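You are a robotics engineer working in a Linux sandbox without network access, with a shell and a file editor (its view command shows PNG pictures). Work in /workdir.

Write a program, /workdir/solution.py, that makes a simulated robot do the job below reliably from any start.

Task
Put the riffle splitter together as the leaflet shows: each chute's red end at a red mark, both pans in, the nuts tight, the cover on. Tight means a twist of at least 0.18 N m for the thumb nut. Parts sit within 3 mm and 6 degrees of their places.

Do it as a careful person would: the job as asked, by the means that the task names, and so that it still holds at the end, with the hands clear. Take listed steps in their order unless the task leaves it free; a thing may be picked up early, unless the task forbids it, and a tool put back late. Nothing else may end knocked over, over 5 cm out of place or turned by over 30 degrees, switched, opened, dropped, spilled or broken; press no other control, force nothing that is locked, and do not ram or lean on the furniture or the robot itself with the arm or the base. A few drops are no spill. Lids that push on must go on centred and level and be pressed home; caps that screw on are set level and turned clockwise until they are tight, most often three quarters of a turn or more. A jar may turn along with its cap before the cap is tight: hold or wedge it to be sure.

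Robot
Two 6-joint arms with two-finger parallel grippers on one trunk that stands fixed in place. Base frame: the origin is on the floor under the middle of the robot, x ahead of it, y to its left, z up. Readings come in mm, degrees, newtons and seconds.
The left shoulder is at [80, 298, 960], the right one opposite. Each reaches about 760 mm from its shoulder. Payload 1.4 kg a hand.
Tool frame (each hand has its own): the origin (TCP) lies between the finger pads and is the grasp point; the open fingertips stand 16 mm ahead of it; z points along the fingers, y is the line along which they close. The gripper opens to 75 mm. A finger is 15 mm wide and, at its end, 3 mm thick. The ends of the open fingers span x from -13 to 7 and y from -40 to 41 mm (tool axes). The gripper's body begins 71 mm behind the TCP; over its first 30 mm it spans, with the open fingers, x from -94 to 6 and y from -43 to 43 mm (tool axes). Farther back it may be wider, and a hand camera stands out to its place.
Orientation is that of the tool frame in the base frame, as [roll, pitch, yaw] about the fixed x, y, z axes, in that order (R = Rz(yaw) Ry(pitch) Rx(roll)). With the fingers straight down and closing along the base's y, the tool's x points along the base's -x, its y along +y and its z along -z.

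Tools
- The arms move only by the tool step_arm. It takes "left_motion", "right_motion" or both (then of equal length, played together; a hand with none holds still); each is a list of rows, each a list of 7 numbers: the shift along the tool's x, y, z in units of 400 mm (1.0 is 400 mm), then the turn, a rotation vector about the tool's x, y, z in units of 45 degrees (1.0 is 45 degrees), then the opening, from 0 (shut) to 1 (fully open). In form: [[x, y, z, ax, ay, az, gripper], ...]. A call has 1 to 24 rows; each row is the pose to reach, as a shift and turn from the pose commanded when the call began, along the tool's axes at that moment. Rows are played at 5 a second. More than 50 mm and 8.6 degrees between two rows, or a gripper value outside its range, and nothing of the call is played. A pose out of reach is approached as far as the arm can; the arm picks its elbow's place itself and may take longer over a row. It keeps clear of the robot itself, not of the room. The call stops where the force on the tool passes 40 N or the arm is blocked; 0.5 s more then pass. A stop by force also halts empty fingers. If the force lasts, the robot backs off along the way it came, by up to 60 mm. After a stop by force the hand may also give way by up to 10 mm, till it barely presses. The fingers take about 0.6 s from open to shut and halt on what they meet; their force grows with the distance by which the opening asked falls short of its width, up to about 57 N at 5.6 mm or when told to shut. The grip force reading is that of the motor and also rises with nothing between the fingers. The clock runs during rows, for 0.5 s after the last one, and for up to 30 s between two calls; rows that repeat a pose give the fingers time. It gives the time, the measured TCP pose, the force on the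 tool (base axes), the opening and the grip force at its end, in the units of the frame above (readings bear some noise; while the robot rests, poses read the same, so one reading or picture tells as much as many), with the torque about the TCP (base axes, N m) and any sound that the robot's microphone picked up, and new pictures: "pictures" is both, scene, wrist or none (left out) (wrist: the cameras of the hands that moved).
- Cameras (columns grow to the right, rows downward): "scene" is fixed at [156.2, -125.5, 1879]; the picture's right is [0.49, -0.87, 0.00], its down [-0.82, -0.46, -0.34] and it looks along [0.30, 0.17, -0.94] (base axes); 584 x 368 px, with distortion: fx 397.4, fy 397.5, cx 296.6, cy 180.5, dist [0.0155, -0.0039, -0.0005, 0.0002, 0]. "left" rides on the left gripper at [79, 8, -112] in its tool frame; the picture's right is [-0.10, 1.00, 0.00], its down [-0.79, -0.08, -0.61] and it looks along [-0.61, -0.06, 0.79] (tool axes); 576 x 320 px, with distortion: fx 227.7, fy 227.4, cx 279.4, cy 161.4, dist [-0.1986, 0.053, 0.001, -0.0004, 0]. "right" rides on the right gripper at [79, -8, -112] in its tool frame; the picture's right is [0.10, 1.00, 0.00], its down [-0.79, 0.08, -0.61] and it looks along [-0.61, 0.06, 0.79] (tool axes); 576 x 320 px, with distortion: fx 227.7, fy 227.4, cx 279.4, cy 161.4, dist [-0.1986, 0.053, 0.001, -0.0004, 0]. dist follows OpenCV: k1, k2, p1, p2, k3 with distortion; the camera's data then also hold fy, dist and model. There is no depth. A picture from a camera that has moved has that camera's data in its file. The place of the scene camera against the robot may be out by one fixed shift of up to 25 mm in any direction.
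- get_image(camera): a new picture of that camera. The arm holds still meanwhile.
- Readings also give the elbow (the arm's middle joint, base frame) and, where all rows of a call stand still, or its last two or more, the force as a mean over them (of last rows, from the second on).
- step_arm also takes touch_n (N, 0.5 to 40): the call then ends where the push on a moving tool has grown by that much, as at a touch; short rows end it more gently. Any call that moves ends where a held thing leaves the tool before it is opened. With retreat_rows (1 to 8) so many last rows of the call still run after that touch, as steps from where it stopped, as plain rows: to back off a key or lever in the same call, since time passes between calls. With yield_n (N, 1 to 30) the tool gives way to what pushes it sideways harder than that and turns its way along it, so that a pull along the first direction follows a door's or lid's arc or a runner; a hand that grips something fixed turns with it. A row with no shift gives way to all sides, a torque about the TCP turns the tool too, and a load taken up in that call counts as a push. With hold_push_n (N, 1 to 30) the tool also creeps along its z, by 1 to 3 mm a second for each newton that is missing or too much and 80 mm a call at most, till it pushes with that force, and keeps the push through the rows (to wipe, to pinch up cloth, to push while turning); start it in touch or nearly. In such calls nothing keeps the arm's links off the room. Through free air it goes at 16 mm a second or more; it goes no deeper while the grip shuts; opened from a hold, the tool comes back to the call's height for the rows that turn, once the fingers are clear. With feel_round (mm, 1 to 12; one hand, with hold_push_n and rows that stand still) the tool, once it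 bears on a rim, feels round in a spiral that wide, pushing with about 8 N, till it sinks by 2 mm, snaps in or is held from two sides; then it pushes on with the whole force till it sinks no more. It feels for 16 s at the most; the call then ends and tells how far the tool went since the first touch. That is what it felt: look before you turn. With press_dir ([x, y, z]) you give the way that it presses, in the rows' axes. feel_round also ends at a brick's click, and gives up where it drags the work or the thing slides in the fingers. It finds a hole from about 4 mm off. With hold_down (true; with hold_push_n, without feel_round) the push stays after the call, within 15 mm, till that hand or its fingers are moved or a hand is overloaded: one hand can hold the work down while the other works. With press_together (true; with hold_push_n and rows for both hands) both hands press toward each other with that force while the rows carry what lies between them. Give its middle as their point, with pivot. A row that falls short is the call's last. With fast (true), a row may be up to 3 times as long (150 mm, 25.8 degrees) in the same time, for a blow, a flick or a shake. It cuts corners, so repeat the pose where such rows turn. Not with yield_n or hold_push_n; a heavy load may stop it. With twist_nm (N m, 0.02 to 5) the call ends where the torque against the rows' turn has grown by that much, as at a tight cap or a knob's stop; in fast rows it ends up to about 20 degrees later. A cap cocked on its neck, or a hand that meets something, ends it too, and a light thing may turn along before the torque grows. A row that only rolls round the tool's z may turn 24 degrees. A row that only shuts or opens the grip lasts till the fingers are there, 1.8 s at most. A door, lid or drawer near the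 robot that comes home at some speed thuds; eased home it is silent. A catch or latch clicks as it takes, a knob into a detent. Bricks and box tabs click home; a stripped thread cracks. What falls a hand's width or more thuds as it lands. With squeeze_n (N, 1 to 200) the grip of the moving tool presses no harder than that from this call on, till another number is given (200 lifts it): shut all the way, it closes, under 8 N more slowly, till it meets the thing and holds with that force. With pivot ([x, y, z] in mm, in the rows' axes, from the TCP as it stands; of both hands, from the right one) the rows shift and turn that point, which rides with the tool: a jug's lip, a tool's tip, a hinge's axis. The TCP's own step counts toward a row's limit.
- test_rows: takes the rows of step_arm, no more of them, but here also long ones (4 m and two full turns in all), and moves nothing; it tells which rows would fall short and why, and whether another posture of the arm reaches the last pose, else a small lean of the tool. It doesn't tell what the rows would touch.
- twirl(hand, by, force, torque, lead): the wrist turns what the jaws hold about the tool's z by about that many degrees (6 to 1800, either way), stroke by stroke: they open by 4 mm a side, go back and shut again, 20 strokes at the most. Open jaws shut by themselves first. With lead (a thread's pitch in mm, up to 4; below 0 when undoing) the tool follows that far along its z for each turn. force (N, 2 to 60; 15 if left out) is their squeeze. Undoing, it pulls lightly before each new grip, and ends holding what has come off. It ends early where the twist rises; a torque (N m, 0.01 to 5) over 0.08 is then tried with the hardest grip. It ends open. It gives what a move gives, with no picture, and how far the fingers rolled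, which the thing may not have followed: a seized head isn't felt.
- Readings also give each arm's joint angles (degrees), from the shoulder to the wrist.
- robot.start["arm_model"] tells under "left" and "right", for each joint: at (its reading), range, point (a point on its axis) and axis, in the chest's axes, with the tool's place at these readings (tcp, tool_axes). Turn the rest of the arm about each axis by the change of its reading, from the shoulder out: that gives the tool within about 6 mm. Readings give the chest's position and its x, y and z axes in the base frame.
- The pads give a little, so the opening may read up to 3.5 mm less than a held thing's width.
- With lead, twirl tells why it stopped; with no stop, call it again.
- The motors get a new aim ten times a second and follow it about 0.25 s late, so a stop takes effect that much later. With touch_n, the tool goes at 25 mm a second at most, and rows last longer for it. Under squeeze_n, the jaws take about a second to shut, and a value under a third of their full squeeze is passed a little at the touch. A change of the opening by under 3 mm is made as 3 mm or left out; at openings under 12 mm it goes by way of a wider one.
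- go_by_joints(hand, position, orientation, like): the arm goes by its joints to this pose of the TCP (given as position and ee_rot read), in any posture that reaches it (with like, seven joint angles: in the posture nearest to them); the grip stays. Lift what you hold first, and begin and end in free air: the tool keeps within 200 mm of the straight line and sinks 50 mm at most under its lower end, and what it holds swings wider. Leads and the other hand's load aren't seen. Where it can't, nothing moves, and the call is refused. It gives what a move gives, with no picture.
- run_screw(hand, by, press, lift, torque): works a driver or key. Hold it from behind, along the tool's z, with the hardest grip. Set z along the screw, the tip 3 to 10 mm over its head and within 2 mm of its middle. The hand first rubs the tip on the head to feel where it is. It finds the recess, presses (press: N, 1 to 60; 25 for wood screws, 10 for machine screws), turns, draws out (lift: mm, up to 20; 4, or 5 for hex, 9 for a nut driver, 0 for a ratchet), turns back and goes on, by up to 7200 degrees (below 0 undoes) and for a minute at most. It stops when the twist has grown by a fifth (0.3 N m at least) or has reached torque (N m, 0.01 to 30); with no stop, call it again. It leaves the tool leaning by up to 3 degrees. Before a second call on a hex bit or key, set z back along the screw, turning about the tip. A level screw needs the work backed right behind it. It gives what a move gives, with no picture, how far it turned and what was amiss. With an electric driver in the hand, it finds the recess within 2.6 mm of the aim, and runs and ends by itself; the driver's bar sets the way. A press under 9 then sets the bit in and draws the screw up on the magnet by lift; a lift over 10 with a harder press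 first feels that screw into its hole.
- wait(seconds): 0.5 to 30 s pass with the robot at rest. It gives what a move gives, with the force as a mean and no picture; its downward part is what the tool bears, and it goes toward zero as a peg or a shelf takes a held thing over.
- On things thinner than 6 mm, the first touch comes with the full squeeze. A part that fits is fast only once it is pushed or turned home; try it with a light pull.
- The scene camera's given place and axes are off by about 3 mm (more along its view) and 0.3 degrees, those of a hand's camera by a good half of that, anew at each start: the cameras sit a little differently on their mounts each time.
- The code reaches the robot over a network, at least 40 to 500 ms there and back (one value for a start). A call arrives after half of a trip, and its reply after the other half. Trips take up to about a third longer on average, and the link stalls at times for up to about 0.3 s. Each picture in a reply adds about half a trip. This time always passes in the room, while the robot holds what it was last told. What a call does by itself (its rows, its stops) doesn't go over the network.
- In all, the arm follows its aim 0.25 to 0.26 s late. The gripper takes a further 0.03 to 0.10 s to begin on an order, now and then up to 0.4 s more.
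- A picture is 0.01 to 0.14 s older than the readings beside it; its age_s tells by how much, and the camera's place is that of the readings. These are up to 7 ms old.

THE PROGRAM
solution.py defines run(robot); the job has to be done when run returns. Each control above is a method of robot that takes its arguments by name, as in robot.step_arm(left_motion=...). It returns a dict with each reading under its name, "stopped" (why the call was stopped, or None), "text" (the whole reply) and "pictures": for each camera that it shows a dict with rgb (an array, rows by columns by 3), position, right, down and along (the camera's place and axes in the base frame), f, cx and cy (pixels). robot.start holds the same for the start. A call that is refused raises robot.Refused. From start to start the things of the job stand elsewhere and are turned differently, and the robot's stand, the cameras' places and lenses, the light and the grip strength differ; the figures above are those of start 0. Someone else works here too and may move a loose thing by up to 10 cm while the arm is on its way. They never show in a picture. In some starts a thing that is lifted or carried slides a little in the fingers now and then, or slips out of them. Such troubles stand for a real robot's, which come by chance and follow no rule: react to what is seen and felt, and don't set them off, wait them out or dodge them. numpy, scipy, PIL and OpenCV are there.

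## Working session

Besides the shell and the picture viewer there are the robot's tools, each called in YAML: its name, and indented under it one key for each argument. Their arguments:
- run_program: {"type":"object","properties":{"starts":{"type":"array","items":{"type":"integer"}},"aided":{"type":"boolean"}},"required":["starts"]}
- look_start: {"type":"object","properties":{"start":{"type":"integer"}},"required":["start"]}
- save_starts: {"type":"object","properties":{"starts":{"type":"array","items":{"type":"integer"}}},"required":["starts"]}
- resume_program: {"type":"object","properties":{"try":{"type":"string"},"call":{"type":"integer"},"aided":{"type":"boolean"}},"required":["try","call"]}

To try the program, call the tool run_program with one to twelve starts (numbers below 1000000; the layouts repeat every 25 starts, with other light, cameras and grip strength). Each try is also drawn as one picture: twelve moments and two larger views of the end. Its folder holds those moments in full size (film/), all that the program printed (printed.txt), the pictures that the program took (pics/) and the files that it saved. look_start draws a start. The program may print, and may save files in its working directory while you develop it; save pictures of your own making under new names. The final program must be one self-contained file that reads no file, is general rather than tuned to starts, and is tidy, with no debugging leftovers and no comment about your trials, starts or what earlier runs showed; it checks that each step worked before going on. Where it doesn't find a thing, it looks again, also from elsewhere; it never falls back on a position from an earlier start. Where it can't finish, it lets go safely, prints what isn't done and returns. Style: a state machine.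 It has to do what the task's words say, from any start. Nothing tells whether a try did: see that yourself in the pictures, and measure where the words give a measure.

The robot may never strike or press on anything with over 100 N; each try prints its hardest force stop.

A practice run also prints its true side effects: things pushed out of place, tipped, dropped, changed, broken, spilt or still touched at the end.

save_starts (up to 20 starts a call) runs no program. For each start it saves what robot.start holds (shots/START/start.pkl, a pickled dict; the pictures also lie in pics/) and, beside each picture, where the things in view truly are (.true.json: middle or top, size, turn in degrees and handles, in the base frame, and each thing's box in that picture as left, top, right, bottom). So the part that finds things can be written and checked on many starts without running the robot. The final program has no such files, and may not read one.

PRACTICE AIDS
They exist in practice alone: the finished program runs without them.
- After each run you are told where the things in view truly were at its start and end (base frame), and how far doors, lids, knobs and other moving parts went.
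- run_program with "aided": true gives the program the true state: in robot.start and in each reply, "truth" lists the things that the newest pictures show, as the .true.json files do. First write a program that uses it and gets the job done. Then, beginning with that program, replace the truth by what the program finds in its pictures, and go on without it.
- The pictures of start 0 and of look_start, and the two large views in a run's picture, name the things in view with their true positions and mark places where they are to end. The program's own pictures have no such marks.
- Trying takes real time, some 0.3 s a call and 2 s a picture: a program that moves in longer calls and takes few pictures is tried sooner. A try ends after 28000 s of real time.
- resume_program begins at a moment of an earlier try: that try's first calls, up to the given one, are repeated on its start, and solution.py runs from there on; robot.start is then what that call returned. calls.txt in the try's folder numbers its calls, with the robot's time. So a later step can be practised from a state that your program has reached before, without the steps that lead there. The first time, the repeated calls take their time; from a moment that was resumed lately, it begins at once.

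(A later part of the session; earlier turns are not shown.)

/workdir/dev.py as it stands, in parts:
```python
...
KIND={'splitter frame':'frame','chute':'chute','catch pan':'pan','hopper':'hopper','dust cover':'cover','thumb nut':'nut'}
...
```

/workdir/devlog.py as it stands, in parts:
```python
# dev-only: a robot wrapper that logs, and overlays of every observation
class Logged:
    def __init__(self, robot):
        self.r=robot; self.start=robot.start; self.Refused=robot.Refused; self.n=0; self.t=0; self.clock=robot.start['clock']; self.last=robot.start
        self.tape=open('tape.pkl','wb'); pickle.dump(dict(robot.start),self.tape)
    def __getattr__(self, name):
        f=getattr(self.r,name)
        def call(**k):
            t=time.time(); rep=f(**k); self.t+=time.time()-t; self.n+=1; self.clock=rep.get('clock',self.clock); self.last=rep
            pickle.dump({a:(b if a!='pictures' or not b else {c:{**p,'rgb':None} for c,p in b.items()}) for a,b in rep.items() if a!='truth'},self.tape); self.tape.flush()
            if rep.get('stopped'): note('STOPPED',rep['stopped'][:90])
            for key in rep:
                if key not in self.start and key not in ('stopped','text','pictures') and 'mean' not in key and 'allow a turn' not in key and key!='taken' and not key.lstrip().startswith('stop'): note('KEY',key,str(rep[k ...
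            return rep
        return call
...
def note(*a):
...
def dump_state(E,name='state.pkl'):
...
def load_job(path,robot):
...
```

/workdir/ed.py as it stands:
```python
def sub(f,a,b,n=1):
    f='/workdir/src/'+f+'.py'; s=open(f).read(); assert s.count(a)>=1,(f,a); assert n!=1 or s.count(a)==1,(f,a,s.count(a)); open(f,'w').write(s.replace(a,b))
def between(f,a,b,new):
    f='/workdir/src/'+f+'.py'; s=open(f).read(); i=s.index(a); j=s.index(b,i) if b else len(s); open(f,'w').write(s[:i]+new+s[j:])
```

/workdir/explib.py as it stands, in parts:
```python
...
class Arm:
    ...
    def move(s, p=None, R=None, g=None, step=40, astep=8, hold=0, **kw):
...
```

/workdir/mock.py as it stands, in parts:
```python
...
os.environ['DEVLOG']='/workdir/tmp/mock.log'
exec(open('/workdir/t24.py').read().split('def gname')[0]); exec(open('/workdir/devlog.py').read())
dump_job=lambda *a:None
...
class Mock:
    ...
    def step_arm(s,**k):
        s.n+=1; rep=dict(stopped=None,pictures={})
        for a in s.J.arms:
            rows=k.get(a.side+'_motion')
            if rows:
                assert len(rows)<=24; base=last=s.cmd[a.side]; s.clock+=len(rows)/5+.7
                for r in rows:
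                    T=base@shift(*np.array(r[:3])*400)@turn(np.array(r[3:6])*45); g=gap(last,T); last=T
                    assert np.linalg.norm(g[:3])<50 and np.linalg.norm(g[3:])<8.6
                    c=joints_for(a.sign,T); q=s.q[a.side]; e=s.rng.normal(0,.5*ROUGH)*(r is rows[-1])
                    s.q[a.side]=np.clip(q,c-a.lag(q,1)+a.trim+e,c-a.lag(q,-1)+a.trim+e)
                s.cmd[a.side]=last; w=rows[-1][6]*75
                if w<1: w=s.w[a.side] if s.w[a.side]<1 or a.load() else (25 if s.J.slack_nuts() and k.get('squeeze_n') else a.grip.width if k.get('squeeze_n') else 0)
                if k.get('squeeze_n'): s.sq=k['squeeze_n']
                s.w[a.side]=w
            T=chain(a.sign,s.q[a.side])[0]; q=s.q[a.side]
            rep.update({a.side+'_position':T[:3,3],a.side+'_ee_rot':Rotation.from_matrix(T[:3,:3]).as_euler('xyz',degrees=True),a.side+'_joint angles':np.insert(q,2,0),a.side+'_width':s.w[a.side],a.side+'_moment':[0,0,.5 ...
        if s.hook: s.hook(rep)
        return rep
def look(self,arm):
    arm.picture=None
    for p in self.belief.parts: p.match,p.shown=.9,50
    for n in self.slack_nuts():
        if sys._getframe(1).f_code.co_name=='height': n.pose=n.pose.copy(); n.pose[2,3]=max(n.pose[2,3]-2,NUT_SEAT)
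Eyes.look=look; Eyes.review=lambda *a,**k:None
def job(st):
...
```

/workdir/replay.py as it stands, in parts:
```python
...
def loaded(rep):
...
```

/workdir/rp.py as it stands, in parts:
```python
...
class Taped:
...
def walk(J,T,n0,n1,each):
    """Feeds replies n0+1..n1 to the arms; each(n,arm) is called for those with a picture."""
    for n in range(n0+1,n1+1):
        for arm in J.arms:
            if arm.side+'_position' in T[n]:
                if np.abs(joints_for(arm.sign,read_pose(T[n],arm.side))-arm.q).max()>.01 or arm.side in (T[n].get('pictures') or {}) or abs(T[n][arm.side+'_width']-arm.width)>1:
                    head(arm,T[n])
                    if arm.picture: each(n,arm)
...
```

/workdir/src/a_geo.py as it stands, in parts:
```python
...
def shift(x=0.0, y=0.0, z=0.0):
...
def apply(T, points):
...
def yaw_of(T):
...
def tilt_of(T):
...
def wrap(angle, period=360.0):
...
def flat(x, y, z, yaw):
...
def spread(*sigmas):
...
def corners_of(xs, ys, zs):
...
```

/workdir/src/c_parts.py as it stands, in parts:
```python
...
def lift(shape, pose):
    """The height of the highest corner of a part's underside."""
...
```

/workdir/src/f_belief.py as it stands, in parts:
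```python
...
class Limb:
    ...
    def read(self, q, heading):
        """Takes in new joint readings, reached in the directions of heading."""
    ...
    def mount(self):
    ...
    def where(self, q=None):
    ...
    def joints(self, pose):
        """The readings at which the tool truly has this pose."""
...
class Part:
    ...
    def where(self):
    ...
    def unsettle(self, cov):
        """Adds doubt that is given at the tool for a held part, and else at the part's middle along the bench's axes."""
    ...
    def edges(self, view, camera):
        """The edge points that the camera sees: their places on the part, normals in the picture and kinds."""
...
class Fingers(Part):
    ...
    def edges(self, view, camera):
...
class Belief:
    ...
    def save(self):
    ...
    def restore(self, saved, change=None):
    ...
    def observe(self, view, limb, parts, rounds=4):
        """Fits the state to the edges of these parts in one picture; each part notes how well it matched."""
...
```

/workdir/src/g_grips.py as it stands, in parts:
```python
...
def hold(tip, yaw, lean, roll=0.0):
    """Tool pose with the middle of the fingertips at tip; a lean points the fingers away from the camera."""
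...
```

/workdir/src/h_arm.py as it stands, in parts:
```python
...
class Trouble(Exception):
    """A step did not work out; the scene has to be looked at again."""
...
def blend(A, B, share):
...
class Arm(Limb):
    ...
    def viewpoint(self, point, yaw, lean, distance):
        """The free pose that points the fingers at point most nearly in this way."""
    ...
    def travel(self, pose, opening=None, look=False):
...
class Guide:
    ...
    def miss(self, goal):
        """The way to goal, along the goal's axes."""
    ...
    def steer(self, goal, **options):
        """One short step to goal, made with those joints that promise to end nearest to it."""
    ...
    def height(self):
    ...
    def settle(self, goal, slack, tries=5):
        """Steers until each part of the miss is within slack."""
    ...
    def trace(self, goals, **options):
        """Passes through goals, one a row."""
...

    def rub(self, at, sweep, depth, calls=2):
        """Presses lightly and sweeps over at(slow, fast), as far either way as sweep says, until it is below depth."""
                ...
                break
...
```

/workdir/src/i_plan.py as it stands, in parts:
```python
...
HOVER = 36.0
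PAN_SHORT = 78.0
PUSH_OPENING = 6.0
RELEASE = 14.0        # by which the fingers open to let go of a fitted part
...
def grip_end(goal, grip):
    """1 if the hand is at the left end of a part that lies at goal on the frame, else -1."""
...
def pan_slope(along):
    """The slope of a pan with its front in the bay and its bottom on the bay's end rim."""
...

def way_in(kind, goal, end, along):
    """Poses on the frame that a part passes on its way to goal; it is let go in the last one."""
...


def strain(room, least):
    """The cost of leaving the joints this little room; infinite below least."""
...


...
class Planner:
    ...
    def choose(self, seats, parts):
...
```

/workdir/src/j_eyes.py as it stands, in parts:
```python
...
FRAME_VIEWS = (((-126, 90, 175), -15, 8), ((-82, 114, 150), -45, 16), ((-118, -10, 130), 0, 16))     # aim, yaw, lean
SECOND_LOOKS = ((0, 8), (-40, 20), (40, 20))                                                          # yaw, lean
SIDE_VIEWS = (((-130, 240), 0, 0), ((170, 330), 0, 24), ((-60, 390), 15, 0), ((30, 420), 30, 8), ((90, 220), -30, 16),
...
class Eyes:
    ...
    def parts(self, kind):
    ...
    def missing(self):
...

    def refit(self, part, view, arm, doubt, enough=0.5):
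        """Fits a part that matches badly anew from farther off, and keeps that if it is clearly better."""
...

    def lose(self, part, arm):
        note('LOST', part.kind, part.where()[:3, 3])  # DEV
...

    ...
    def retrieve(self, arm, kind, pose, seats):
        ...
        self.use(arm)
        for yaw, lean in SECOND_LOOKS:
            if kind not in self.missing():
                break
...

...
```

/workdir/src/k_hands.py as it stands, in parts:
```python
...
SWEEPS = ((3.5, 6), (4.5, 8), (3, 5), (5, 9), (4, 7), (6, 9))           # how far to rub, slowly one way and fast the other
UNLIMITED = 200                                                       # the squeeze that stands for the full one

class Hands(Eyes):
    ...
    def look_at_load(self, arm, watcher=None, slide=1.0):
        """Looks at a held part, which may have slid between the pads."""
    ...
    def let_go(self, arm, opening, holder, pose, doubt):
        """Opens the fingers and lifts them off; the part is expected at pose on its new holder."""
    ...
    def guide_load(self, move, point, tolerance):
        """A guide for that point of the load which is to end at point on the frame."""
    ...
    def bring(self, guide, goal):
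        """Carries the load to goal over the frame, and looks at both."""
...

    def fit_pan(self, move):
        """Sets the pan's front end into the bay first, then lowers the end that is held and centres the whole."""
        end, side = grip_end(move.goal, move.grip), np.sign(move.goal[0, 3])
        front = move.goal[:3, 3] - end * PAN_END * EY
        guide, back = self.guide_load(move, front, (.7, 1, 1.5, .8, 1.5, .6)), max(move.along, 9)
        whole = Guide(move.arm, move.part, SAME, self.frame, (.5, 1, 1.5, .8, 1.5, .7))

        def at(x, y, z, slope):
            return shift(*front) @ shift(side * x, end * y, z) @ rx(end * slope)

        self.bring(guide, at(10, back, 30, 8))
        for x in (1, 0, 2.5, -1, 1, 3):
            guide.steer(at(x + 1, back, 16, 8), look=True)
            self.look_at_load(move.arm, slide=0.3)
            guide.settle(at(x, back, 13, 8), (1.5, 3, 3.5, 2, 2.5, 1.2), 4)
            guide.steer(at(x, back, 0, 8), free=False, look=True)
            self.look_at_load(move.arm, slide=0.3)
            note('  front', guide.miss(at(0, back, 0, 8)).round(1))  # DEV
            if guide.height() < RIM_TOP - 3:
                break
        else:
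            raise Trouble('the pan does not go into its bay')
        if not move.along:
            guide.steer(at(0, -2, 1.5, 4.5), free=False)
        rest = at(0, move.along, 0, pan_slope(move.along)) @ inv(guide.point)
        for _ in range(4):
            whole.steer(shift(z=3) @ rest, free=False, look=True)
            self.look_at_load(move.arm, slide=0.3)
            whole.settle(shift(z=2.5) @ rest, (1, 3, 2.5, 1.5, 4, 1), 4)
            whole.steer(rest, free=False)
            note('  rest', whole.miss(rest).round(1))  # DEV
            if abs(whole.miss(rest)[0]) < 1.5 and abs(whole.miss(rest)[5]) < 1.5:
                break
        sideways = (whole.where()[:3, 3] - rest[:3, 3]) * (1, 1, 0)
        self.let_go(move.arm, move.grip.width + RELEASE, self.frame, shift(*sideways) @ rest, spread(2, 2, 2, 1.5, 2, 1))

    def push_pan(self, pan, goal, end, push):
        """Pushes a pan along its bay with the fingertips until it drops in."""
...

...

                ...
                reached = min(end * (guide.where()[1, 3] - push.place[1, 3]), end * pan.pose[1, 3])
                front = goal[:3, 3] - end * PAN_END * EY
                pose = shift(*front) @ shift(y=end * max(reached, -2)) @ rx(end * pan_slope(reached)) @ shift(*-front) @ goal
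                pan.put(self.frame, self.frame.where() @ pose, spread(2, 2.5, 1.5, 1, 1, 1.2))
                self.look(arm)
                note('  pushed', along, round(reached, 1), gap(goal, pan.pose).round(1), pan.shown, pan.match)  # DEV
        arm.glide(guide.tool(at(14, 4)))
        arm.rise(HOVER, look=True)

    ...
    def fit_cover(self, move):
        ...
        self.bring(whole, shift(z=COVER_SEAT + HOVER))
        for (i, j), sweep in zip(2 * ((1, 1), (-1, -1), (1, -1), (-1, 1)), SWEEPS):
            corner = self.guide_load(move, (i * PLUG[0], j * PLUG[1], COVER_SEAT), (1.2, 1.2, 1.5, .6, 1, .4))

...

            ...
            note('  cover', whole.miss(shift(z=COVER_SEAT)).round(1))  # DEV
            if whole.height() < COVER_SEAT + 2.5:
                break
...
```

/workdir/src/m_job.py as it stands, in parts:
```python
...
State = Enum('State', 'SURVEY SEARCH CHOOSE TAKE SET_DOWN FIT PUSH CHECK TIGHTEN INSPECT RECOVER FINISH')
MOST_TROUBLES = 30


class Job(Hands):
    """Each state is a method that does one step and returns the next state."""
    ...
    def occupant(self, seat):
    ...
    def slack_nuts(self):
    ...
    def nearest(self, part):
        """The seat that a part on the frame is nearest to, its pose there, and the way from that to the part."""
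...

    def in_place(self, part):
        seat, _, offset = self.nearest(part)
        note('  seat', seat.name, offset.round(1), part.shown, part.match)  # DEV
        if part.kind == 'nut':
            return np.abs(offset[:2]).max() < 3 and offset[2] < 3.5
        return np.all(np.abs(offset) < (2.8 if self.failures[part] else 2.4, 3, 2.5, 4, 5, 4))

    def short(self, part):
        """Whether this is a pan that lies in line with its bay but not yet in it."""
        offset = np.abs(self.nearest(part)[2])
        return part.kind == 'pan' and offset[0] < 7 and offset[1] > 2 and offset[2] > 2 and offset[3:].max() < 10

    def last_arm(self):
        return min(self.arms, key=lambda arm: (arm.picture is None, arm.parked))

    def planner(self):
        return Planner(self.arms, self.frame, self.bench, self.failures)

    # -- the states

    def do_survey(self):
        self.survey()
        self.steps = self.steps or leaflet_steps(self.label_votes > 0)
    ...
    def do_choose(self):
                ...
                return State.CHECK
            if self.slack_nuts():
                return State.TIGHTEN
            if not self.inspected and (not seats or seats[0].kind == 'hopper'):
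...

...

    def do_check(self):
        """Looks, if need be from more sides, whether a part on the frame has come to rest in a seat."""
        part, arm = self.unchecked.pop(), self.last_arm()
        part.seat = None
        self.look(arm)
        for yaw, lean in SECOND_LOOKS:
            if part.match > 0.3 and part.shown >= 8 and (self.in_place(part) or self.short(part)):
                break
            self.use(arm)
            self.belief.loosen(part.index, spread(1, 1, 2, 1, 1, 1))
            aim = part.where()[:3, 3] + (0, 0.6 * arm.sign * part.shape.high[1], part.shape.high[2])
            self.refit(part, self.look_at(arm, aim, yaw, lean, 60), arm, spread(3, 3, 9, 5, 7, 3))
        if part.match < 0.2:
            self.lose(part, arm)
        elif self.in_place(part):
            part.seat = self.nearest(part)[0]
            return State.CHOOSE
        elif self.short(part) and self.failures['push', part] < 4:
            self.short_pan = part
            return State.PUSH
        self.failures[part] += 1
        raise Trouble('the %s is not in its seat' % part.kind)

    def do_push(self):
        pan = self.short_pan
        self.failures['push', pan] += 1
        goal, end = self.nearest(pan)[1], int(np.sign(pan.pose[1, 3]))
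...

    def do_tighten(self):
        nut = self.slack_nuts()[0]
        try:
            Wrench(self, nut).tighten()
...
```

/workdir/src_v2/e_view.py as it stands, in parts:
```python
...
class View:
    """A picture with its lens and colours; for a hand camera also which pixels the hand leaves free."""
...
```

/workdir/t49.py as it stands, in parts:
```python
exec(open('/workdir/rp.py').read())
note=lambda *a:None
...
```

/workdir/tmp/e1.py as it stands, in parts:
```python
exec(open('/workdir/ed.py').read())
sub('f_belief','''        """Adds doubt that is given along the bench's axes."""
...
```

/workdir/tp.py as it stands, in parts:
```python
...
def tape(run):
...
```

```bash
cd /workdir; cat > tmp/e2.py <<'EOF'
exec(open('/workdir/ed.py').read())
between('i_plan','def way_in(kind, goal, end, along):','def strain(','''def pan_pose(goal, end, x=0.0, rear=0.0, y=0.0, z=0.0, slope=0.0, roll=0.0):
    """A pan off goal: its front x outward, y back and z up; its rear end outward by rear and up by slope; its inner side down by roll."""
    side, front = np.sign(goal[0, 3]), goal[:3, 3] - end * PAN_END * EY
    yaw = np.degrees(side * end * (x - rear) / (2 * PAN_END))
    return shift(*front) @ shift(side * x, end * y, z) @ rz(yaw) @ rx(end * slope) @ ry(-side * roll) @ shift(*-front) @ goal


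def way_in(kind, goal, end, along):
    """Poses on the frame that a part passes on its way to goal; it is let go in the last one."""
    if kind == 'chute':
        return [shift(3, goal[1, 3], 126) @ ry(-10) @ shift(0, -goal[1, 3], -SLOT_FLOOR + 5) @ goal, shift(z=14) @ goal]
    if kind == 'pan':
        back = max(along, PAN_BACK)
        return [pan_pose(goal, end, *station) for station in
                ((10, 10, back, 30, 8), (2, 3, back, 0, 8, 3), (0, 0, along, 0, pan_slope(along)))]
    return [shift(z=HOVER) @ goal, goal]


''')
sub('i_plan','PAN_SHORT = 78.0\n','PAN_BACK, PAN_SHORT = 10.0, 78.0\n')
sub('h_arm','''    def rub(self, at, sweep, depth, calls=2):''','''    def slide(self, goals, **options):
        """Passes through goals in small steps, in touch with something."""
        legs = [(a, b, int(np.linalg.norm(gap(a, b) * (1, 1, 1, 2.5, 1, 2.5)) / 3) + 2) for a, b in zip([self.where(), *goals], goals)]
        self.trace([blend(a, b, share) for a, b, count in legs for share in np.linspace(0, 1, count)[1:]], free=False, **options)

    def rub(self, at, sweep, depth, calls=2):''')
between('k_hands','    def fit_pan(self, move):','    def push_pan(','''    def fit_pan(self, move):
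        """Rests the pan's front on the bay's outer rim and slides it in against the inner one; then the same with its held end."""
        arm, end, back = move.arm, grip_end(move.goal, move.grip), max(move.along, PAN_BACK)
        guide = self.guide_load(move, move.goal[:3, 3] - end * PAN_END * EY, (1, 1, 1.5, .8, 1.5, .6))

        def at(*station):
            return pan_pose(move.goal, end, *station) @ guide.point

        def highest(y):
            return apply(guide.where(), corners_of((-26, 26), (end * y,), (0,)))[:, 2].max()

        self.bring(guide, at(10, 10, back, 30, 8))
        for out, far in PAN_SWINGS:
            guide.steer(at(out, 4, back + out / 2, 16, 8, 3), look=True)
            self.look_at_load(arm, slide=0.3)
            guide.settle(at(out, 4, back + out / 2, 14, 8, 3), (3, 4, 4, 2.5, 3, 1.5), 2)
            guide.slide([at(out, 4, back + out / 2, 0, 8, 3), at(-far, 3, back, -1, 8, 3), at(-far / 2, 2, back, -2, 8)], look=True)
            self.look_at_load(arm, slide=0.3)
            note('  front', guide.miss(at(0, 0, back, 0, 8)).round(1), round(highest(0) - PLATE_TOP, 1))  # DEV
            if highest(0) < RIM_TOP - 3:
                break
        else:
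            raise Trouble('the pan does not go into its bay')
        y, slope = move.along or -8, pan_slope(move.along)
        for out, far in PAN_SWINGS:
            guide.slide([at(-1, out / 2, y, -1, max(slope + 2, 5)), at(-1, out / 2, y, -1, slope - 0.5, 2), at(-3, -far, y, -1, slope - 0.7, 2),
                         at(-2, -3, y, -2, slope - 0.7), at(0, 0, move.along, -1, slope)], look=True)
            self.look_at_load(arm, slide=0.3)
            note('  rear', guide.miss(at(0, 0, move.along, 0, slope)).round(1), round(highest(0) - PLATE_TOP, 1), round(highest(2 * PAN_END) - PLATE_TOP, 1))  # DEV
            if move.along or highest(2 * PAN_END) < RIM_TOP - 3:
                break
        rest = pan_pose(move.goal, end, y=end * (guide.where() @ inv(guide.point))[1, 3] if move.along else 0, slope=slope)
        self.let_go(arm, move.grip.width + RELEASE, self.frame, rest, spread(1.5, 2.5, 2, 1.5, 2.5, 1))

''')
sub('k_hands','''                front = goal[:3, 3] - end * PAN_END * EY
                pose = shift(*front) @ shift(y=end * max(reached, -2)) @ rx(end * pan_slope(reached)) @ shift(*-front) @ goal
''','''                pose = pan_pose(goal, end, y=max(reached, -2), slope=pan_slope(reached))
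''')
sub('k_hands','''pan.shown, pan.match)  # DEV
''','''pan.shown, pan.match)  # DEV
                truth(self, pan)  # DEV
''')
sub('k_hands','UNLIMITED = 200 ','''PAN_SWINGS = ((5, 9), (8, 13), (3, 11), (10, 15))                     # how far outward a pan starts, and how far inward it is led
UNLIMITED = 200 ''')
EOF
python tmp/e2.py
cat > t50.py <<'EOF'
exec(open('/workdir/rp.py').read())
def truth(*a): pass
for st in (100,102,106,123,114):
    run=f'021_start{st}'; T=tape(run)
    for f in sorted(glob.glob(f'runs/{run}/states/*CHOOSE*')):
        R=ROB[0]=Taped(T,int(os.path.basename(f)[:4]),0); J=load_job(f,R)
        pans=[p for p in J.parts('pan') if p.seat and p.seat.name=='far pan']
        if pans: break
    pan=pans[0]; print(st,f,J.frame.pose[:2,3],yaw_of(J.frame.pose))
    for arm in J.arms:
        o=[a for a in J.arms if a is not arm][0]; o.q=o.joints(hold((250,420*o.sign,250),0,0))
        pic=loaded(T[0])['pictures'][arm.side]; view=View(pic,arm.mount(),0); arm.width=0
        res=[]
        for ay in (-.6,0,.6,1.2):
          for ax in (0,-40):
            for yaw,lean in ((0,8),(-40,20),(40,20),(-60,30),(0,30)):
              for dist in (60,110):
                try: pose=arm.viewpoint(pan.where()[:3,3]+(ax,ay*arm.sign*87,42),yaw*arm.sign,lean,dist)
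                except Trouble: continue
                cam=pose@arm.mount(); pts=pan.edges(view,cam)[0]
                res.append((len(pts),int((np.abs(pts[:,1])>84).sum()),ay,ax,yaw,lean,dist,tuple(map(int,(inv(J.frame.pose)@cam)[:3,3]))))
        res.sort(reverse=True); print(' ',arm.side,res[:3],'\n     now',[r[:2] for r in res if r[2:4]==(.6,0) and r[6]==60 and r[4:6] in ((0,8),(-40,20),(40,20))])
EOF
time python t50.py
```

```text
100 runs/021_start100/states/0049_CHOOSE.pkl [513.2   30.95] -2.834599942167142
  left [(49, 24, 0, 0, -60, 30, 60, (-33, 158, 202)), (48, 24, 0, 0, -60, 30, 110, (-35, 161, 208)), (46, 26, 0.6, 0, -60, 30, 60, (-29, 201, 253))] 
     now [(40, 20), (31, 7), (29, 5)]
  right [(77, 31, 0.6, 0, -60, 30, 60, (81, -259, 129)), (50, 23, 1.2, 0, -60, 30, 60, (33, -292, 203)), (45, 21, 0, 0, -60, 30, 60, (-18, -173, 203))] 
     now [(37, 17), (29, 6), (29, 6)]
102 runs/021_start102/states/0043_CHOOSE.pkl [492.6  -68.64] 10.131165444751687
  left [(72, 32, 0.6, 0, -40, 20, 60, (60, 227, 183)), (72, 32, 0.6, 0, -60, 30, 60, (60, 227, 183)), (59, 35, 1.2, 0, 0, 30, 60, (34, 244, 190))] 
     now [(72, 32), (26, 1), (26, 1)]
  right [(46, 24, 0.6, 0, -40, 20, 60, (-57, -134, 250)), (42, 22, 0.6, 0, -60, 30, 60, (-56, -189, 257)), (42, 21, 0.6, 0, -40, 20, 110, (-58, -135, 258))] 
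     now [(46, 24), (37, 12), (34, 11)]
106 runs/021_start106/states/0080_CHOOSE.pkl [505.28 -64.89] 3.131271684970788
  left [(81, 35, 0.6, 0, -60, 30, 60, (82, 252, 129)), (54, 27, 1.2, 0, -40, 20, 60, (38, 272, 182)), (54, 27, 1.2, 0, -60, 30, 60, (38, 272, 182))] 
     now [(43, 23), (28, 4), (28, 4)]
  right [(55, 22, 1.2, 0, -60, 30, 60, (51, -300, 158)), (44, 20, 0, 0, -40, 20, 60, (-58, -118, 229)), (43, 20, 0, 0, -60, 30, 110, (-39, -168, 211))] 
     now [(36, 16), (33, 10), (32, 7)]
123 runs/021_start123/states/0095_CHOOSE.pkl [505.34 -91.62] 3.5425035348833345
  left [(79, 31, 0.6, 0, -60, 30, 60, (84, 250, 129)), (49, 22, 1.2, 0, -60, 30, 60, (41, 272, 181)), (47, 23, 0, 0, -60, 30, 110, (-14, 170, 208))] 
     now [(29, 5), (29, 5), (24, 5)]
  right [(47, 27, 0.6, 0, -40, 20, 60, (-47, -156, 279)), (46, 22, 0, 0, -60, 30, 60, (-37, -163, 204)), (45, 24, 0.6, 0, -40, 20, 110, (-43, -152, 258))] 
     now [(47, 27), (35, 10), (33, 10)]
114 runs/021_start114/states/0063_CHOOSE.pkl [514.27  13.57] -3.7206785494804935
  left [(49, 25, 0, 0, -60, 30, 110, (-39, 163, 210)), (49, 25, 0, 0, -60, 30, 60, (-36, 159, 203)), (46, 26, 0.6, 0, -60, 30, 60, (-34, 202, 255))] 
     now [(40, 20), (32, 9), (29, 5)]
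  right [(46, 22, 0, 0, -60, 30, 110, (-18, -175, 210)), (46, 22, 0, 0, -60, 30, 60, (-16, -171, 203)), (43, 22, 1.2, 0, -40, 20, 60, (45, -250, 189))] 
     now [(39, 19), (29, 6), (29, 6)]
real	0m37.783s
user	0m36.948s
sys	0m0.225s
```

```bash
cd /workdir; for s in 100 102 106 107 108 114 123 101 110; do echo "# $s"; grep -E "MOVE cover|corner|  cover|seat cover" runs/021_start$s/log.txt | sed -E 's/^\[([0-9]+) [0-9]+s [0-9]+r\]/\1/; s/ +/ /g; s/\[ /[/g; s/ \]/]/g' | cut -c1-90 | uniq | head -14; done
```

```text
# 100
550 MOVE cover [562. -241. 0.] right to cover cost 0.6 lean 35 along 0.0
562 corner [-4. -2.3 -5.4 -0.2 -0.1 0.4] 156.5
565 cover [0.1 -1.2 -1.4 -0.2 -0. 0.2]
567 seat cover [-0.1 1. 1.2 0.2 0.4 -0.2] 57 0.98
# 102
667 MOVE cover [554. -403. 0.] right to cover cost 0.3 lean 20 along 0.0
680 corner [-2.6 -0.2 -1.5 0.8 -0.4 0.3] 154.38
682 cover [-0.4 0.1 -1.8 0.3 0. 0.3]
684 seat cover [0.5 -0.2 0.6 0.1 0.2 -0.1] 55 0.89
# 106
713 MOVE cover [552. -392. -0.] right to cover cost 0.4 lean 28 along 0.0
720 MOVE cover [551. -390. -0.] right to cover cost 1.0 lean 28 along 0.0
721 MOVE cover [462. -375. 0.] right to cover cost 1.0 lean 28 along 0.0
734 corner [-2.3 3.3 -7.5 2. 0.6 0.5] 161.39
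737 cover [-0.6 3.9 -5.3 2.5 -2.9 -1.4]
743 corner [0.6 0.6 -1.9 -1.4 1.4 -0.1] 156.43
745 cover [-1.1 -1.6 0.1 -2.1 -0.8 1.8]
747 seat cover [0.7 -0.1 1.7 0.1 -0.1 -0.] 37 0.95
# 107
759 MOVE cover [542. -411. -0.] right to cover cost 0.4 lean 20 along 0.0
772 corner [-2.5 -0.6 -2.4 0.1 -0.4 0.3] 154.17
775 cover [0.3 0.2 -1.2 -0.3 -0.1 0.]
777 seat cover [-0.2 -0. 1.2 0.3 0.1 0.4] 56 0.89
# 108
820 MOVE cover [533. -325. -0.] right to cover cost 0.6 lean 35 along 0.0
836 corner [-17.8 -6.4 -14.2 -1.2 2.3 0.8] 161.94
839 cover [-6.3 -2.5 -8.4 -0.6 1.7 0.1]
846 corner [-0.5 1. -5.9 -0.9 1.9 -0.] 159.97
849 cover [-6.7 0.6 -7.4 -0.2 2.3 0.3]
857 corner [-0.4 -0.7 -2.9 -2.4 -1.1 0.2] 158.77
860 cover [0.1 -5.2 -6.3 -1.5 -0.2 0.3]
867 corner [2.8 -2.1 -1.1 0.7 0.6 0.3] 153.91
870 cover [0.2 0.1 -1.8 0.1 -0.5 0.7]
873 MOVE cover [517. -7. 204.] right to cover cost 0.6 lean 31 along 0.0
876 MOVE cover [496. -20. 198.] right to cover cost 1.2 lean 30 along 0.0
885 corner [-0. -0. -1.6 0.3 -0.9 0.6] 154.08
888 cover [0.7 0.4 -1.9 0.2 0.4 0.6]
890 seat cover [-0.3 0.2 0.9 0.1 0.2 -0.] 38 0.95
# 114
1028 MOVE cover [576. -276. 0.] right to cover cost 0.6 lean 35 along 0.0
1040 corner [-0.2 1.8 -9.7 0.2 -0.9 0.4] 162.02
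1043 cover [-0.4 -0.6 0.1 -0.2 -0.3 0.2]
1045 seat cover [-0. 0.3 0.4 0.3 0. -0.2] 46 0.93
# 123
691 MOVE cover [526. -373. -0.] right to cover cost 0.3 lean 20 along 0.0
706 corner [-1. -0.7 -10.5 0.2 0.5 0.] 161.68
709 cover [0.5 0.5 -1.5 -0.1 0.4 0.5]
711 seat cover [-0.2 -0.5 1.2 0.3 -0.1 -0.2] 46 0.91
# 101
921 MOVE cover [507. -473. -0.] right to cover cost 0.4 lean 28 along 0.0
936 corner [-0.3 2. -8.1 1.2 -0.2 0.3] 161.44
939 cover [2.3 2.9 -2. 1.1 -5.7 -0.6]
941 seat cover [1. -1.2 -0.2 -0.7 0.6 -0.1] 37 0.43
# 110
```

```bash
cd /workdir; cat > tmp/e3.py <<'EOF'
exec(open('/workdir/ed.py').read())
between('j_eyes','    def refit(','    def lose(','''    def viewpoints(self, arm, part, view):
        """Poses from which to look at a part on the frame, those that show most of it first."""
        aim = part.where()[:3, 3] + (0, 0.6 * arm.sign * part.shape.high[1], part.shape.high[2])
        poses = (arm.viewpoint(aim, yaw * arm.sign, lean, 60) for yaw, lean in SECOND_LOOKS)
        return sorted({pose.tobytes(): pose for pose in poses}.values(), key=lambda pose: -len(part.edges(view, pose @ arm.mount())[0]))

    def refit(self, part, view, arm, doubt, enough=0.5, others=()):
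        """Fits a part that matches badly anew, from farther off and from other poses; keeps what is clearly better."""
        start = self.belief.save()
        best, least, few = (start, part.match, part.shown), max(part.match + 0.4 * (1 - enough), 0.45), 0.6 * part.shown
        for pose in [part.pose, *others] if part.match < enough and part.shown >= 8 else ():
            self.belief.restore(start)
            part.pose = pose
            part.unsettle(doubt)
            self.belief.observe(view, arm, [part], 6)
            note('  refit', part.kind, best[2], best[1], part.shown, part.match)  # DEV
            if part.match > least and part.shown > few:
                best, least = (self.belief.save(), part.match, part.shown), part.match + 0.05
        self.belief.restore(best[0])
        part.match, part.shown = best[1:]

''')
sub('j_eyes','SECOND_LOOKS = ((0, 8), (-40, 20), (40, 20))                                                          # yaw, lean',
 'SECOND_LOOKS = ((0, 8), (-40, 20), (40, 20), (-60, 30))                                               # yaw, lean')
sub('j_eyes','''        for yaw, lean in SECOND_LOOKS:
            if kind not in self.missing():''','''        for yaw, lean in SECOND_LOOKS[:3]:
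            if kind not in self.missing():''')
between('m_job','    def in_place(self, part):','    def last_arm(','''    def in_place(self, part):
        seat, pose, offset = self.nearest(part)
        note('  seat', seat.name, offset.round(1), part.shown, part.match, round(lift(part.shape, part.pose) - pose[2, 3], 1))  # DEV
        truth(self, part)  # DEV
        if part.kind == 'nut':
            return np.abs(offset[:2]).max() < 3 and offset[2] < 3.5
        if part.kind in ('pan', 'cover'):                       # once these are down, the rim round them holds them in place
            return np.all(np.abs(offset) < (4.5, 5, 3.5, 4, 5, 4)) and lift(part.shape, part.pose) < pose[2, 3] + 5
        return np.all(np.abs(offset) < (2.8 if self.failures[part] else 2.4, 3, 2.5, 4, 5, 4))

    def short(self, part):
        """Whether this is a pan that has its front in its bay, but not yet its rear."""
        offset, front = np.abs(self.nearest(part)[2]), min(apply(part.pose, np.outer((1, -1), PAN_END * EY)), key=lambda end: end[2])
        return (part.kind == 'pan' and offset[0] < 6 and offset[1] > 2 and offset[2] > 2 and offset[3:].max() < 10
                and front[2] < RIM_TOP - 2 and front[1] * part.pose[1, 3] < 0)

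    def settled(self, part):
        """Whether the last picture shows clearly that a part lies in a seat, or can be pushed into one."""
        shown, match = CONVINCING[part.kind]
        return part.shown >= shown and part.match > match and (self.in_place(part) or self.short(part))

''')
between('m_job','    def do_check(self):','    def do_push(','''    def do_check(self):
        """Looks, if need be from more sides, whether a part on the frame has come to rest in a seat."""
        part, arm = self.unchecked.pop(), self.last_arm()
        part.seat, view, goal = None, self.look(arm), self.nearest(part)[1]
        others = [pan_pose(goal, end, y=along, slope=pan_slope(along)) for end, along in PAN_STOPS if part.kind == 'pan']
        if not self.settled(part):
            self.use(arm)
            for pose in self.viewpoints(arm, part, view)[:3]:
                arm.travel(pose, 0, look=True)
                part.unsettle(spread(1, 1, 2, 1, 1, 1))
                self.refit(part, self.look(arm), arm, spread(3, 3, 9, 5, 7, 3), CONVINCING[part.kind][1] + 0.1, others)
                if self.settled(part):
                    break
        if part.match < 0.2:
            self.lose(part, arm)
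        elif self.in_place(part) and (part.kind != 'cover' or self.settled(part) or self.failures[part] > 1):
            part.seat = self.nearest(part)[0]
            return State.CHOOSE
        elif self.short(part) and self.failures['push', part] < 3:
            self.short_pan = part
            return State.PUSH
        self.failures[part] += 1
        del self.failures['push', part]
        raise Trouble('the %s is not in its seat' % part.kind)

''')
sub('m_job','MOST_TROUBLES = 30\n','''MOST_TROUBLES = 30
CONVINCING = dict(chute=(8, .33), pan=(35, .55), hopper=(8, .5), nut=(8, .4), cover=(20, .68))     # edge points, share that matches
PAN_STOPS = ((1, 0), *product((1, -1), (20, 45, PAN_SHORT)))                                       # where a pan may stick on its way in
''')
sub('k_hands','2 * ((1, 1), (-1, -1), (1, -1), (-1, 1))','2 * ((-1, -1), (-1, 1), (1, -1), (1, 1))')
sub('k_hands','''            if whole.height() < COVER_SEAT + 2.5:''','''            if whole.height() < COVER_SEAT + 2.8 and lift(move.part.shape, whole.where()) < COVER_SEAT + 5.5:''')
EOF
python tmp/e3.py
python - <<'EOF'
s=open('/workdir/devlog.py').read()
s=s.replace("""            t=time.time(); rep=f(**k);""","""            if self.n>=self.cap: raise Capped
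            if self.hook: k=self.hook(name,k) or k
            t=time.time(); rep=f(**k); self.truth=rep.get('truth') or self.truth;""")
s=s.replace("self.last=robot.start\n","self.last=robot.start; self.cap=1100; self.hook=None; self.truth=None\n")
s=s.replace(" for a,b in rep.items() if a!='truth'}"," for a,b in rep.items()}")
s=s.replace("key not in ('stopped','text','pictures')","key not in ('stopped','text','pictures','truth')")
s=s.replace("class Logged:","class Capped(BaseException): pass\nclass Logged:")
s+='''
def truth(J,part):
    """truth against belief, on the frame"""
    t=getattr(ROB[0],'truth',None)
    if not t: return
    things=t['things'] if isinstance(t,dict) else t
    fr=[x for x in things if x['name']=='splitter frame']
    if fr: ROB[0].fr=fr[0]
    fr=getattr(ROB[0],'fr',None)
    if not fr: return
    yaw=wrap(fr['yaw']+90,180); by=yaw_of(J.frame.where()); yaw=np.clip(by,yaw-.5,yaw+.5)
    F=inv(flat(*fr['centre'][:2],740,yaw)); mine=inv(J.frame.where())@part.where(); c=apply(mine,(0,0,part.shape.high[2]/2))
    cands=[(apply(F,x['centre']),x) for x in things if KIND.get(x['name'])==part.kind]
    if not cands: return
    p,x=min(cands,key=lambda o:np.linalg.norm(o[0]-c))
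    note('    TRUE',p.round(1),'yaw',round(wrap(x['yaw']+90-yaw,180),1),'tilt',x['tilt'],'| err',(c-p).round(1),'yaw',round(wrap(yaw_of(mine),180),1),'tilt',round(tilt_of(mine),1))
'''
open('/workdir/devlog.py','w').write(s)
EOF
cat > solution.py <<'EOF'
exec(open('/workdir/dev.py').read()); exec(open('/workdir/devlog.py').read())
PANS_ONLY=True
def run(robot):
    robot=ROB[0]=Logged(robot); J=Job(robot)
    if PANS_ONLY:
        robot.cap=220; choose=J.do_choose
        def do_choose():
            if all(J.occupant(step[0]) for step in J.steps[:2]) and not J.unchecked: raise Capped
            return choose()
        J.do_choose=do_choose
    try: J.run()
    except Capped: note('CAPPED'); print('capped at',robot.n)
    except Exception:
        import traceback; note('CRASH',traceback.format_exc()); print('CRASH')
    dump_state(J)
EOF
cat t24.py | head -40; sed -i 's/^Eyes.look=look; /Eyes.viewpoints=lambda s,arm,part,view:[arm.viewpoint(part.where()[:3,3]+(0,0,40),0,8,60)]\nEyes.look=look; /' mock.py; (time python mock.py 4 5) 2>&1 | tail -20
```

```text
exec(open('/workdir/replay.py').read())
def world(st):
    R=type('R',(),{})(); R.start=pickle.load(open(f'/workdir/shots/{st%25}/start.pkl','rb'))
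    E=Eyes(R); B=E.belief; f=[x for x in sorted(glob.glob(f'/workdir/runs/0*_start{st}/state.pkl')) if int(x.split('/')[3][:3])<18]
    if f:
        S=pickle.load(open(f[-1],'rb')); parts=S['parts']; E.bench.pose,E.bench.half=S['bench']; leaf=S['leaflet']; B.height=S['height']
        for a,e in zip(E.arms,S['errors']): a.errors=e; a.errors[DRIFT]=0
    else:
        parts=sorted(truth_parts(st),key=lambda p:p[0]!='frame'); r=ROOM[st]; leaf=room_of(st)[1]
        E.bench.pose,E.bench.half=flat(r['back']-241,r['right']+530,0,0),np.array([241.,530])
    for k,T in parts: B.add(k,T,RESTING)
    E.frame=B.parts[0]; B.walls=[E.bench.walls(),(SHAPES['leaflet'],leaf)]
    for a in E.arms: a.q=a.joints(hold((250,420*a.sign,250),0,0)); a.width=20
    return E
def gname(m):
    T=m.grip.pose; z=T[:3,2]; return 'lean%d'%round(np.degrees(np.arcsin(T[2,0])*-1)) 
def play(st,routes=True):
    E=world(st); out=[]; t0=time.time()
    def go(arm,pose,w):
        if not routes: arm.q=arm.joints(pose); return
        try: arm.route(arm.joints(pose),w)
        except Trouble: out.append('NOROUTE')
        arm.q=arm.joints(pose)
    STEPS=leaflet_steps(True)
    for step in [s for s in STEPS if s[0].kind in os.environ.get("K","pan chute hopper nut cover")]:
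        seats=list(step); n=0
        while seats and any(p.seat is None for p in E.parts(seats[0].kind)):
            n+=1; P=Planner(E.arms,E.frame,E.bench,Counter()); m=P.next_move(seats,STEPS[1] if step is STEPS[0] else [])
            if m is None or n>2*len(step)+4: out.append('FAIL-'+seats[0].name.replace(' ','')); [setattr(p,'seat',1) for p in [q for q in E.parts(seats[0].kind) if q.seat is None][:len(seats)]]; break
            out.append('%s%s%s:%.1f'%(m.part.kind[0] if m.part.kind!='cover' else 'k',m.arm.side[0].upper(),'' if m.seat else '>',m.cost)+('p' if m.along else ''))
            for a in E.arms:
                if a is not m.arm: a.q=a.joints(hold((250,420*a.sign,250),0,0))
            a=m.arm; go(a,shift(z=HOVER)@m.part.where()@m.grip.pose,m.grip.opening)
            m.part.put(a,a.where()@inv(m.grip.pose),RESTING); a.width=m.grip.width; m.part.seat=None
            if m.seat:
                go(a,E.frame.where()@way_in(m.part.kind,m.goal,grip_end(m.goal,m.grip),m.along)[0]@m.grip.pose,0)
                m.part.put(E.frame,E.frame.where()@m.goal,RESTING); m.part.seat=m.seat; seats=[s for s in seats if s is not m.seat]
            else:
                go(a,shift(z=HOVER)@m.goal@m.grip.pose,0); m.part.put(None,m.goal,RESTING)
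            a.q=a.joints(shift(z=HOVER)@m.part.where()@m.grip.pose) if a.room(shift(z=HOVER)@m.part.where()@m.grip.pose)>0 else a.q
Not done: the right nut is not in place; the cover is not in place; the left nut is not tight. Last trouble: the nut does not get tight.
4 4633 calls 15954 s 121 ['the nut does not get tight', 'the nut does not get tight', 'the nut does not get tight', 'the nut does not get tight', 'the nut does not get tight', 'the nut does not get tight', 'the nut does not get tight', 'the nut does not get tight', 'the nut does not get tight', 'the nut does not get tight', 'the nut does not get tight', 'the nut does not get tight', 'the nut does not get tight', 'the nut does not get tight', 'the nut does not get tight', 'the nut does not get tight', 'the nut does not get tight', 'the nut does not get tight', 'the nut does not get tight', 'the nut does not get tight', 'the nut does not get tight', 'the nut does not get tight', 'the nut does not get tight', 'the nut does not get tight', 'the nut does not get tight', 'the nut does not get tight', 'the nut does not get tight', 'the nut does not get tight', 'the nut does not get tight', 'the nut does not get tight']
Not done: the right nut is not in place; the cover is not in place; the left nut is not tight. Last trouble: the nut does not get tight.
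5 3170 calls 13737 s 91 ['the nut does not get tight', 'the nut does not get tight', 'the nut does not get tight', 'the nut does not get tight', 'the nut does not get tight', 'the nut does not get tight', 'the nut does not get tight', 'the nut does not get tight', 'the nut does not get tight', 'the nut does not get tight', 'the nut does not get tight', 'the nut does not get tight', 'the nut does not get tight', 'the nut does not get tight', 'the nut does not get tight', 'the nut does not get tight', 'the nut does not get tight', 'the nut does not get tight', 'the nut does not get tight', 'the nut does not get tight', 'the nut does not get tight', 'the nut does not get tight', 'the nut does not get tight', 'the nut does not get tight', 'the nut does not get tight', 'the nut does not get tight', 'the nut does not get tight', 'the nut does not get tight', 'the nut does not get tight', 'the nut does not get tight']

real	3m32.896s
user	3m30.451s
sys	0m0.325s
```

```bash
cd /workdir; cat > tmp/e4.py <<'EOF'
exec(open('/workdir/ed.py').read())
sub('m_job','''            if self.slack_nuts():
                return State.TIGHTEN''','''            if any(self.failures['turn', nut] < 4 for nut in self.slack_nuts()):
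                return State.TIGHTEN''')
sub('m_job','''        nut = self.slack_nuts()[0]
        try:''','''        nut = min(self.slack_nuts(), key=lambda nut: self.failures['turn', nut])
        self.failures['turn', nut] += 1
        try:''')
EOF
python tmp/e4.py
sed -i "s/\.5\*(getattr(s,'sq',0)==45)/.5*(getattr(s,'sq',0)==45 and s.w[a.side]<30)/" mock.py; (time python mock.py 4 5) 2>&1 | tail -8; grep -E "twist|front|rear" tmp/mock.log | head -24
```

```text
Not done: the left nut is not tight. Last trouble: the nut does not get tight.
4 942 calls 3090 s 57 ['the nut does not get tight', 'the nut does not get tight', 'the nut does not get tight', 'the nut does not get tight']
Not done: the left nut is not tight; the right nut is not tight. Last trouble: the nut does not get tight.
5 1036 calls 4201 s 41 ['the nut does not get tight', 'the nut does not get tight', 'the nut does not get tight', 'the nut does not get tight', 'the nut does not get tight', 'the nut does not get tight', 'the nut does not get tight', 'the nut does not get tight']

real	1m38.611s
user	1m37.222s
sys	0m0.237s
[9 26s 6r]   front [-6.  -1.4  2.   0.1 -0.4 -2.3] -1.8
[10 31s 6r]   rear [ 2.   1.6  0.7 -0.1  0.   0.2] -0.7 -0.5
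[22 70s 10r]   front [ 5.  -1.6  1.4  0.   0.4 -2.2] -1.5
[23 73s 10r]   rear [-2.7  1.8  0.3 -0.1  0.1  0.4] -0.0 14.0
[55 160s 27r]   front [-5.9 -1.1  1.9  0.1 -0.4 -2.2] -1.8
[56 165s 27r]   rear [ 2.8  2.6  1.   0.1 -0.1  0.4] -1.0 -1.2
[253 690s 42r]   twist 18 121.3 0.0 25 [-0.2  0.6 -2.2  0.  -0.1 -0.1]
[255 698s 42r]   twist 18 121.1 0.0 25 [-0.3  1.  -2.2 -0.  -0.2  0.1]
[257 706s 42r]   twist 18 121.0 0.0 25 [ 0.1  1.3 -2.5 -0.1 -0.2  0. ]
[259 714s 42r]   twist 18 119.3 0.0 25 [-0.1  1.1 -2.1 -0.1 -0.2  0. ]
[262 723s 42r]   twist 18 119.1 0.0 25 [ 0.   0.9 -3.1 -0.  -0.1 -0.1]
[265 732s 42r]   twist 18 119.0 0.0 25 [ 0.1  1.3 -2.5 -0.2 -0.  -0. ]
[267 740s 42r]   twist 18 117.4 0.0 25 [-0.8  1.4 -3.7 -0.2 -0.2  0.1]
[269 748s 42r]   twist 18 117.4 0.0 25 [ 1.6  0.4 -1.8  0.1 -0.  -0.1]
[271 756s 42r]   twist 18 117.4 0.0 25 [-0.3  1.9 -2.5 -0.2 -0.2  0. ]
[273 764s 42r]   twist 18 117.4 0.0 25 [ 0.6  1.6 -2.9 -0.2 -0.  -0. ]
[275 771s 42r]   twist 18 117.4 0.0 25 [ 1.4  0.9 -1.8 -0.  -0.1 -0.1]
[278 781s 42r]   twist 18 117.4 0.0 25 [ 0.9  0.1 -1.8  0.1  0.  -0.1]
[280 788s 43r]   twist 18 117.4 0.0 25 [-0.1  1.9 -2.7 -0.2 -0.2  0. ]
[282 796s 43r]   twist 18 117.4 0.0 25 [-0.7  2.  -3.1 -0.2 -0.3  0.1]
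[284 804s 43r]   twist 18 117.4 0.0 25 [ 0.3  1.5 -2.5 -0.1 -0.1  0. ]
[286 812s 43r]   twist 18 117.4 0.0 25 [ 0.5  1.2 -2.4 -0.1 -0.1 -0. ]
[288 820s 43r]   twist 18 117.4 0.0 25 [-0.2  1.8 -2.5 -0.2 -0.2 -0. ]
[290 827s 43r]   twist 18 117.4 0.0 25 [-0.2  2.  -2.6 -0.2 -0.2  0.1]
```

```bash
cd /workdir; tail -8 t24.py; (time K="pan" python t24.py $(seq 0 24)) 2>&1 | tail -32
```

```text
                go(a,E.frame.where()@way_in(m.part.kind,m.goal,grip_end(m.goal,m.grip),m.along)[0]@m.grip.pose,0)
                m.part.put(E.frame,E.frame.where()@m.goal,RESTING); m.part.seat=m.seat; seats=[s for s in seats if s is not m.seat]
            else:
                go(a,shift(z=HOVER)@m.goal@m.grip.pose,0); m.part.put(None,m.goal,RESTING)
            a.q=a.joints(shift(z=HOVER)@m.part.where()@m.grip.pose) if a.room(shift(z=HOVER)@m.part.where()@m.grip.pose)>0 else a.q
    print(st,'%.0fs'%(time.time()-t0),' '.join(out),flush=True)
if __name__=='__main__':
    for st in sys.argv[1:]: play(int(st),False)
0 1s pL:4.2p pL:0.9
1 8s cL>:1.9 pL:4.5p pL:0.9
2 2s pL:3.0p pL:0.9
3 11s pL:0.8 pR:8.2p pL:1.0
4 22s pL:0.9 pR:9.6p cL>:1.9 pL:2.9
5 2s pL:5.4p pL:0.8
6 5s pL:5.2p pL:0.9
7 3s pL:5.8p pL:1.5
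8 1s pL:4.5p pL:0.9
9 2s pL:4.6p pL:0.6
10 6s pL:5.3p pL:2.9
11 2s pL:4.4p pL:0.7
12 2s pL:3.5p pL:1.2
13 1s pL:4.7p pL:0.9
14 10s cL>:2.8 pL:4.5p pL:0.6
15 4s pL:5.7p pL:0.6
16 1s pL:4.6p pL:0.6
17 3s pL:4.2p pL:0.9
18 2s pL:3.2p pL:0.6
19 2s pL:2.6p pL:0.8
20 1s pL:4.5p pL:0.8
21 1s pL:4.7p pL:0.7
22 1s pL:4.3p pL:1.9
23 9s cL>:5.3 pL:5.6p pL:0.8
24 9s pL:0.9 pR:8.2p pL:1.0

real	1m51.697s
user	1m50.449s
sys	0m0.141s
```

```bash
cd /workdir; sed -i 's/max(n.pose\[2,3\]-2,NUT_SEAT)/max(n.pose[2,3]-2,NUT_SEAT-.1)/' mock.py; python mock.py 5 2>&1 | tail -3
```

```text
The splitter is assembled.
5 305 calls 869 s 24 []
```

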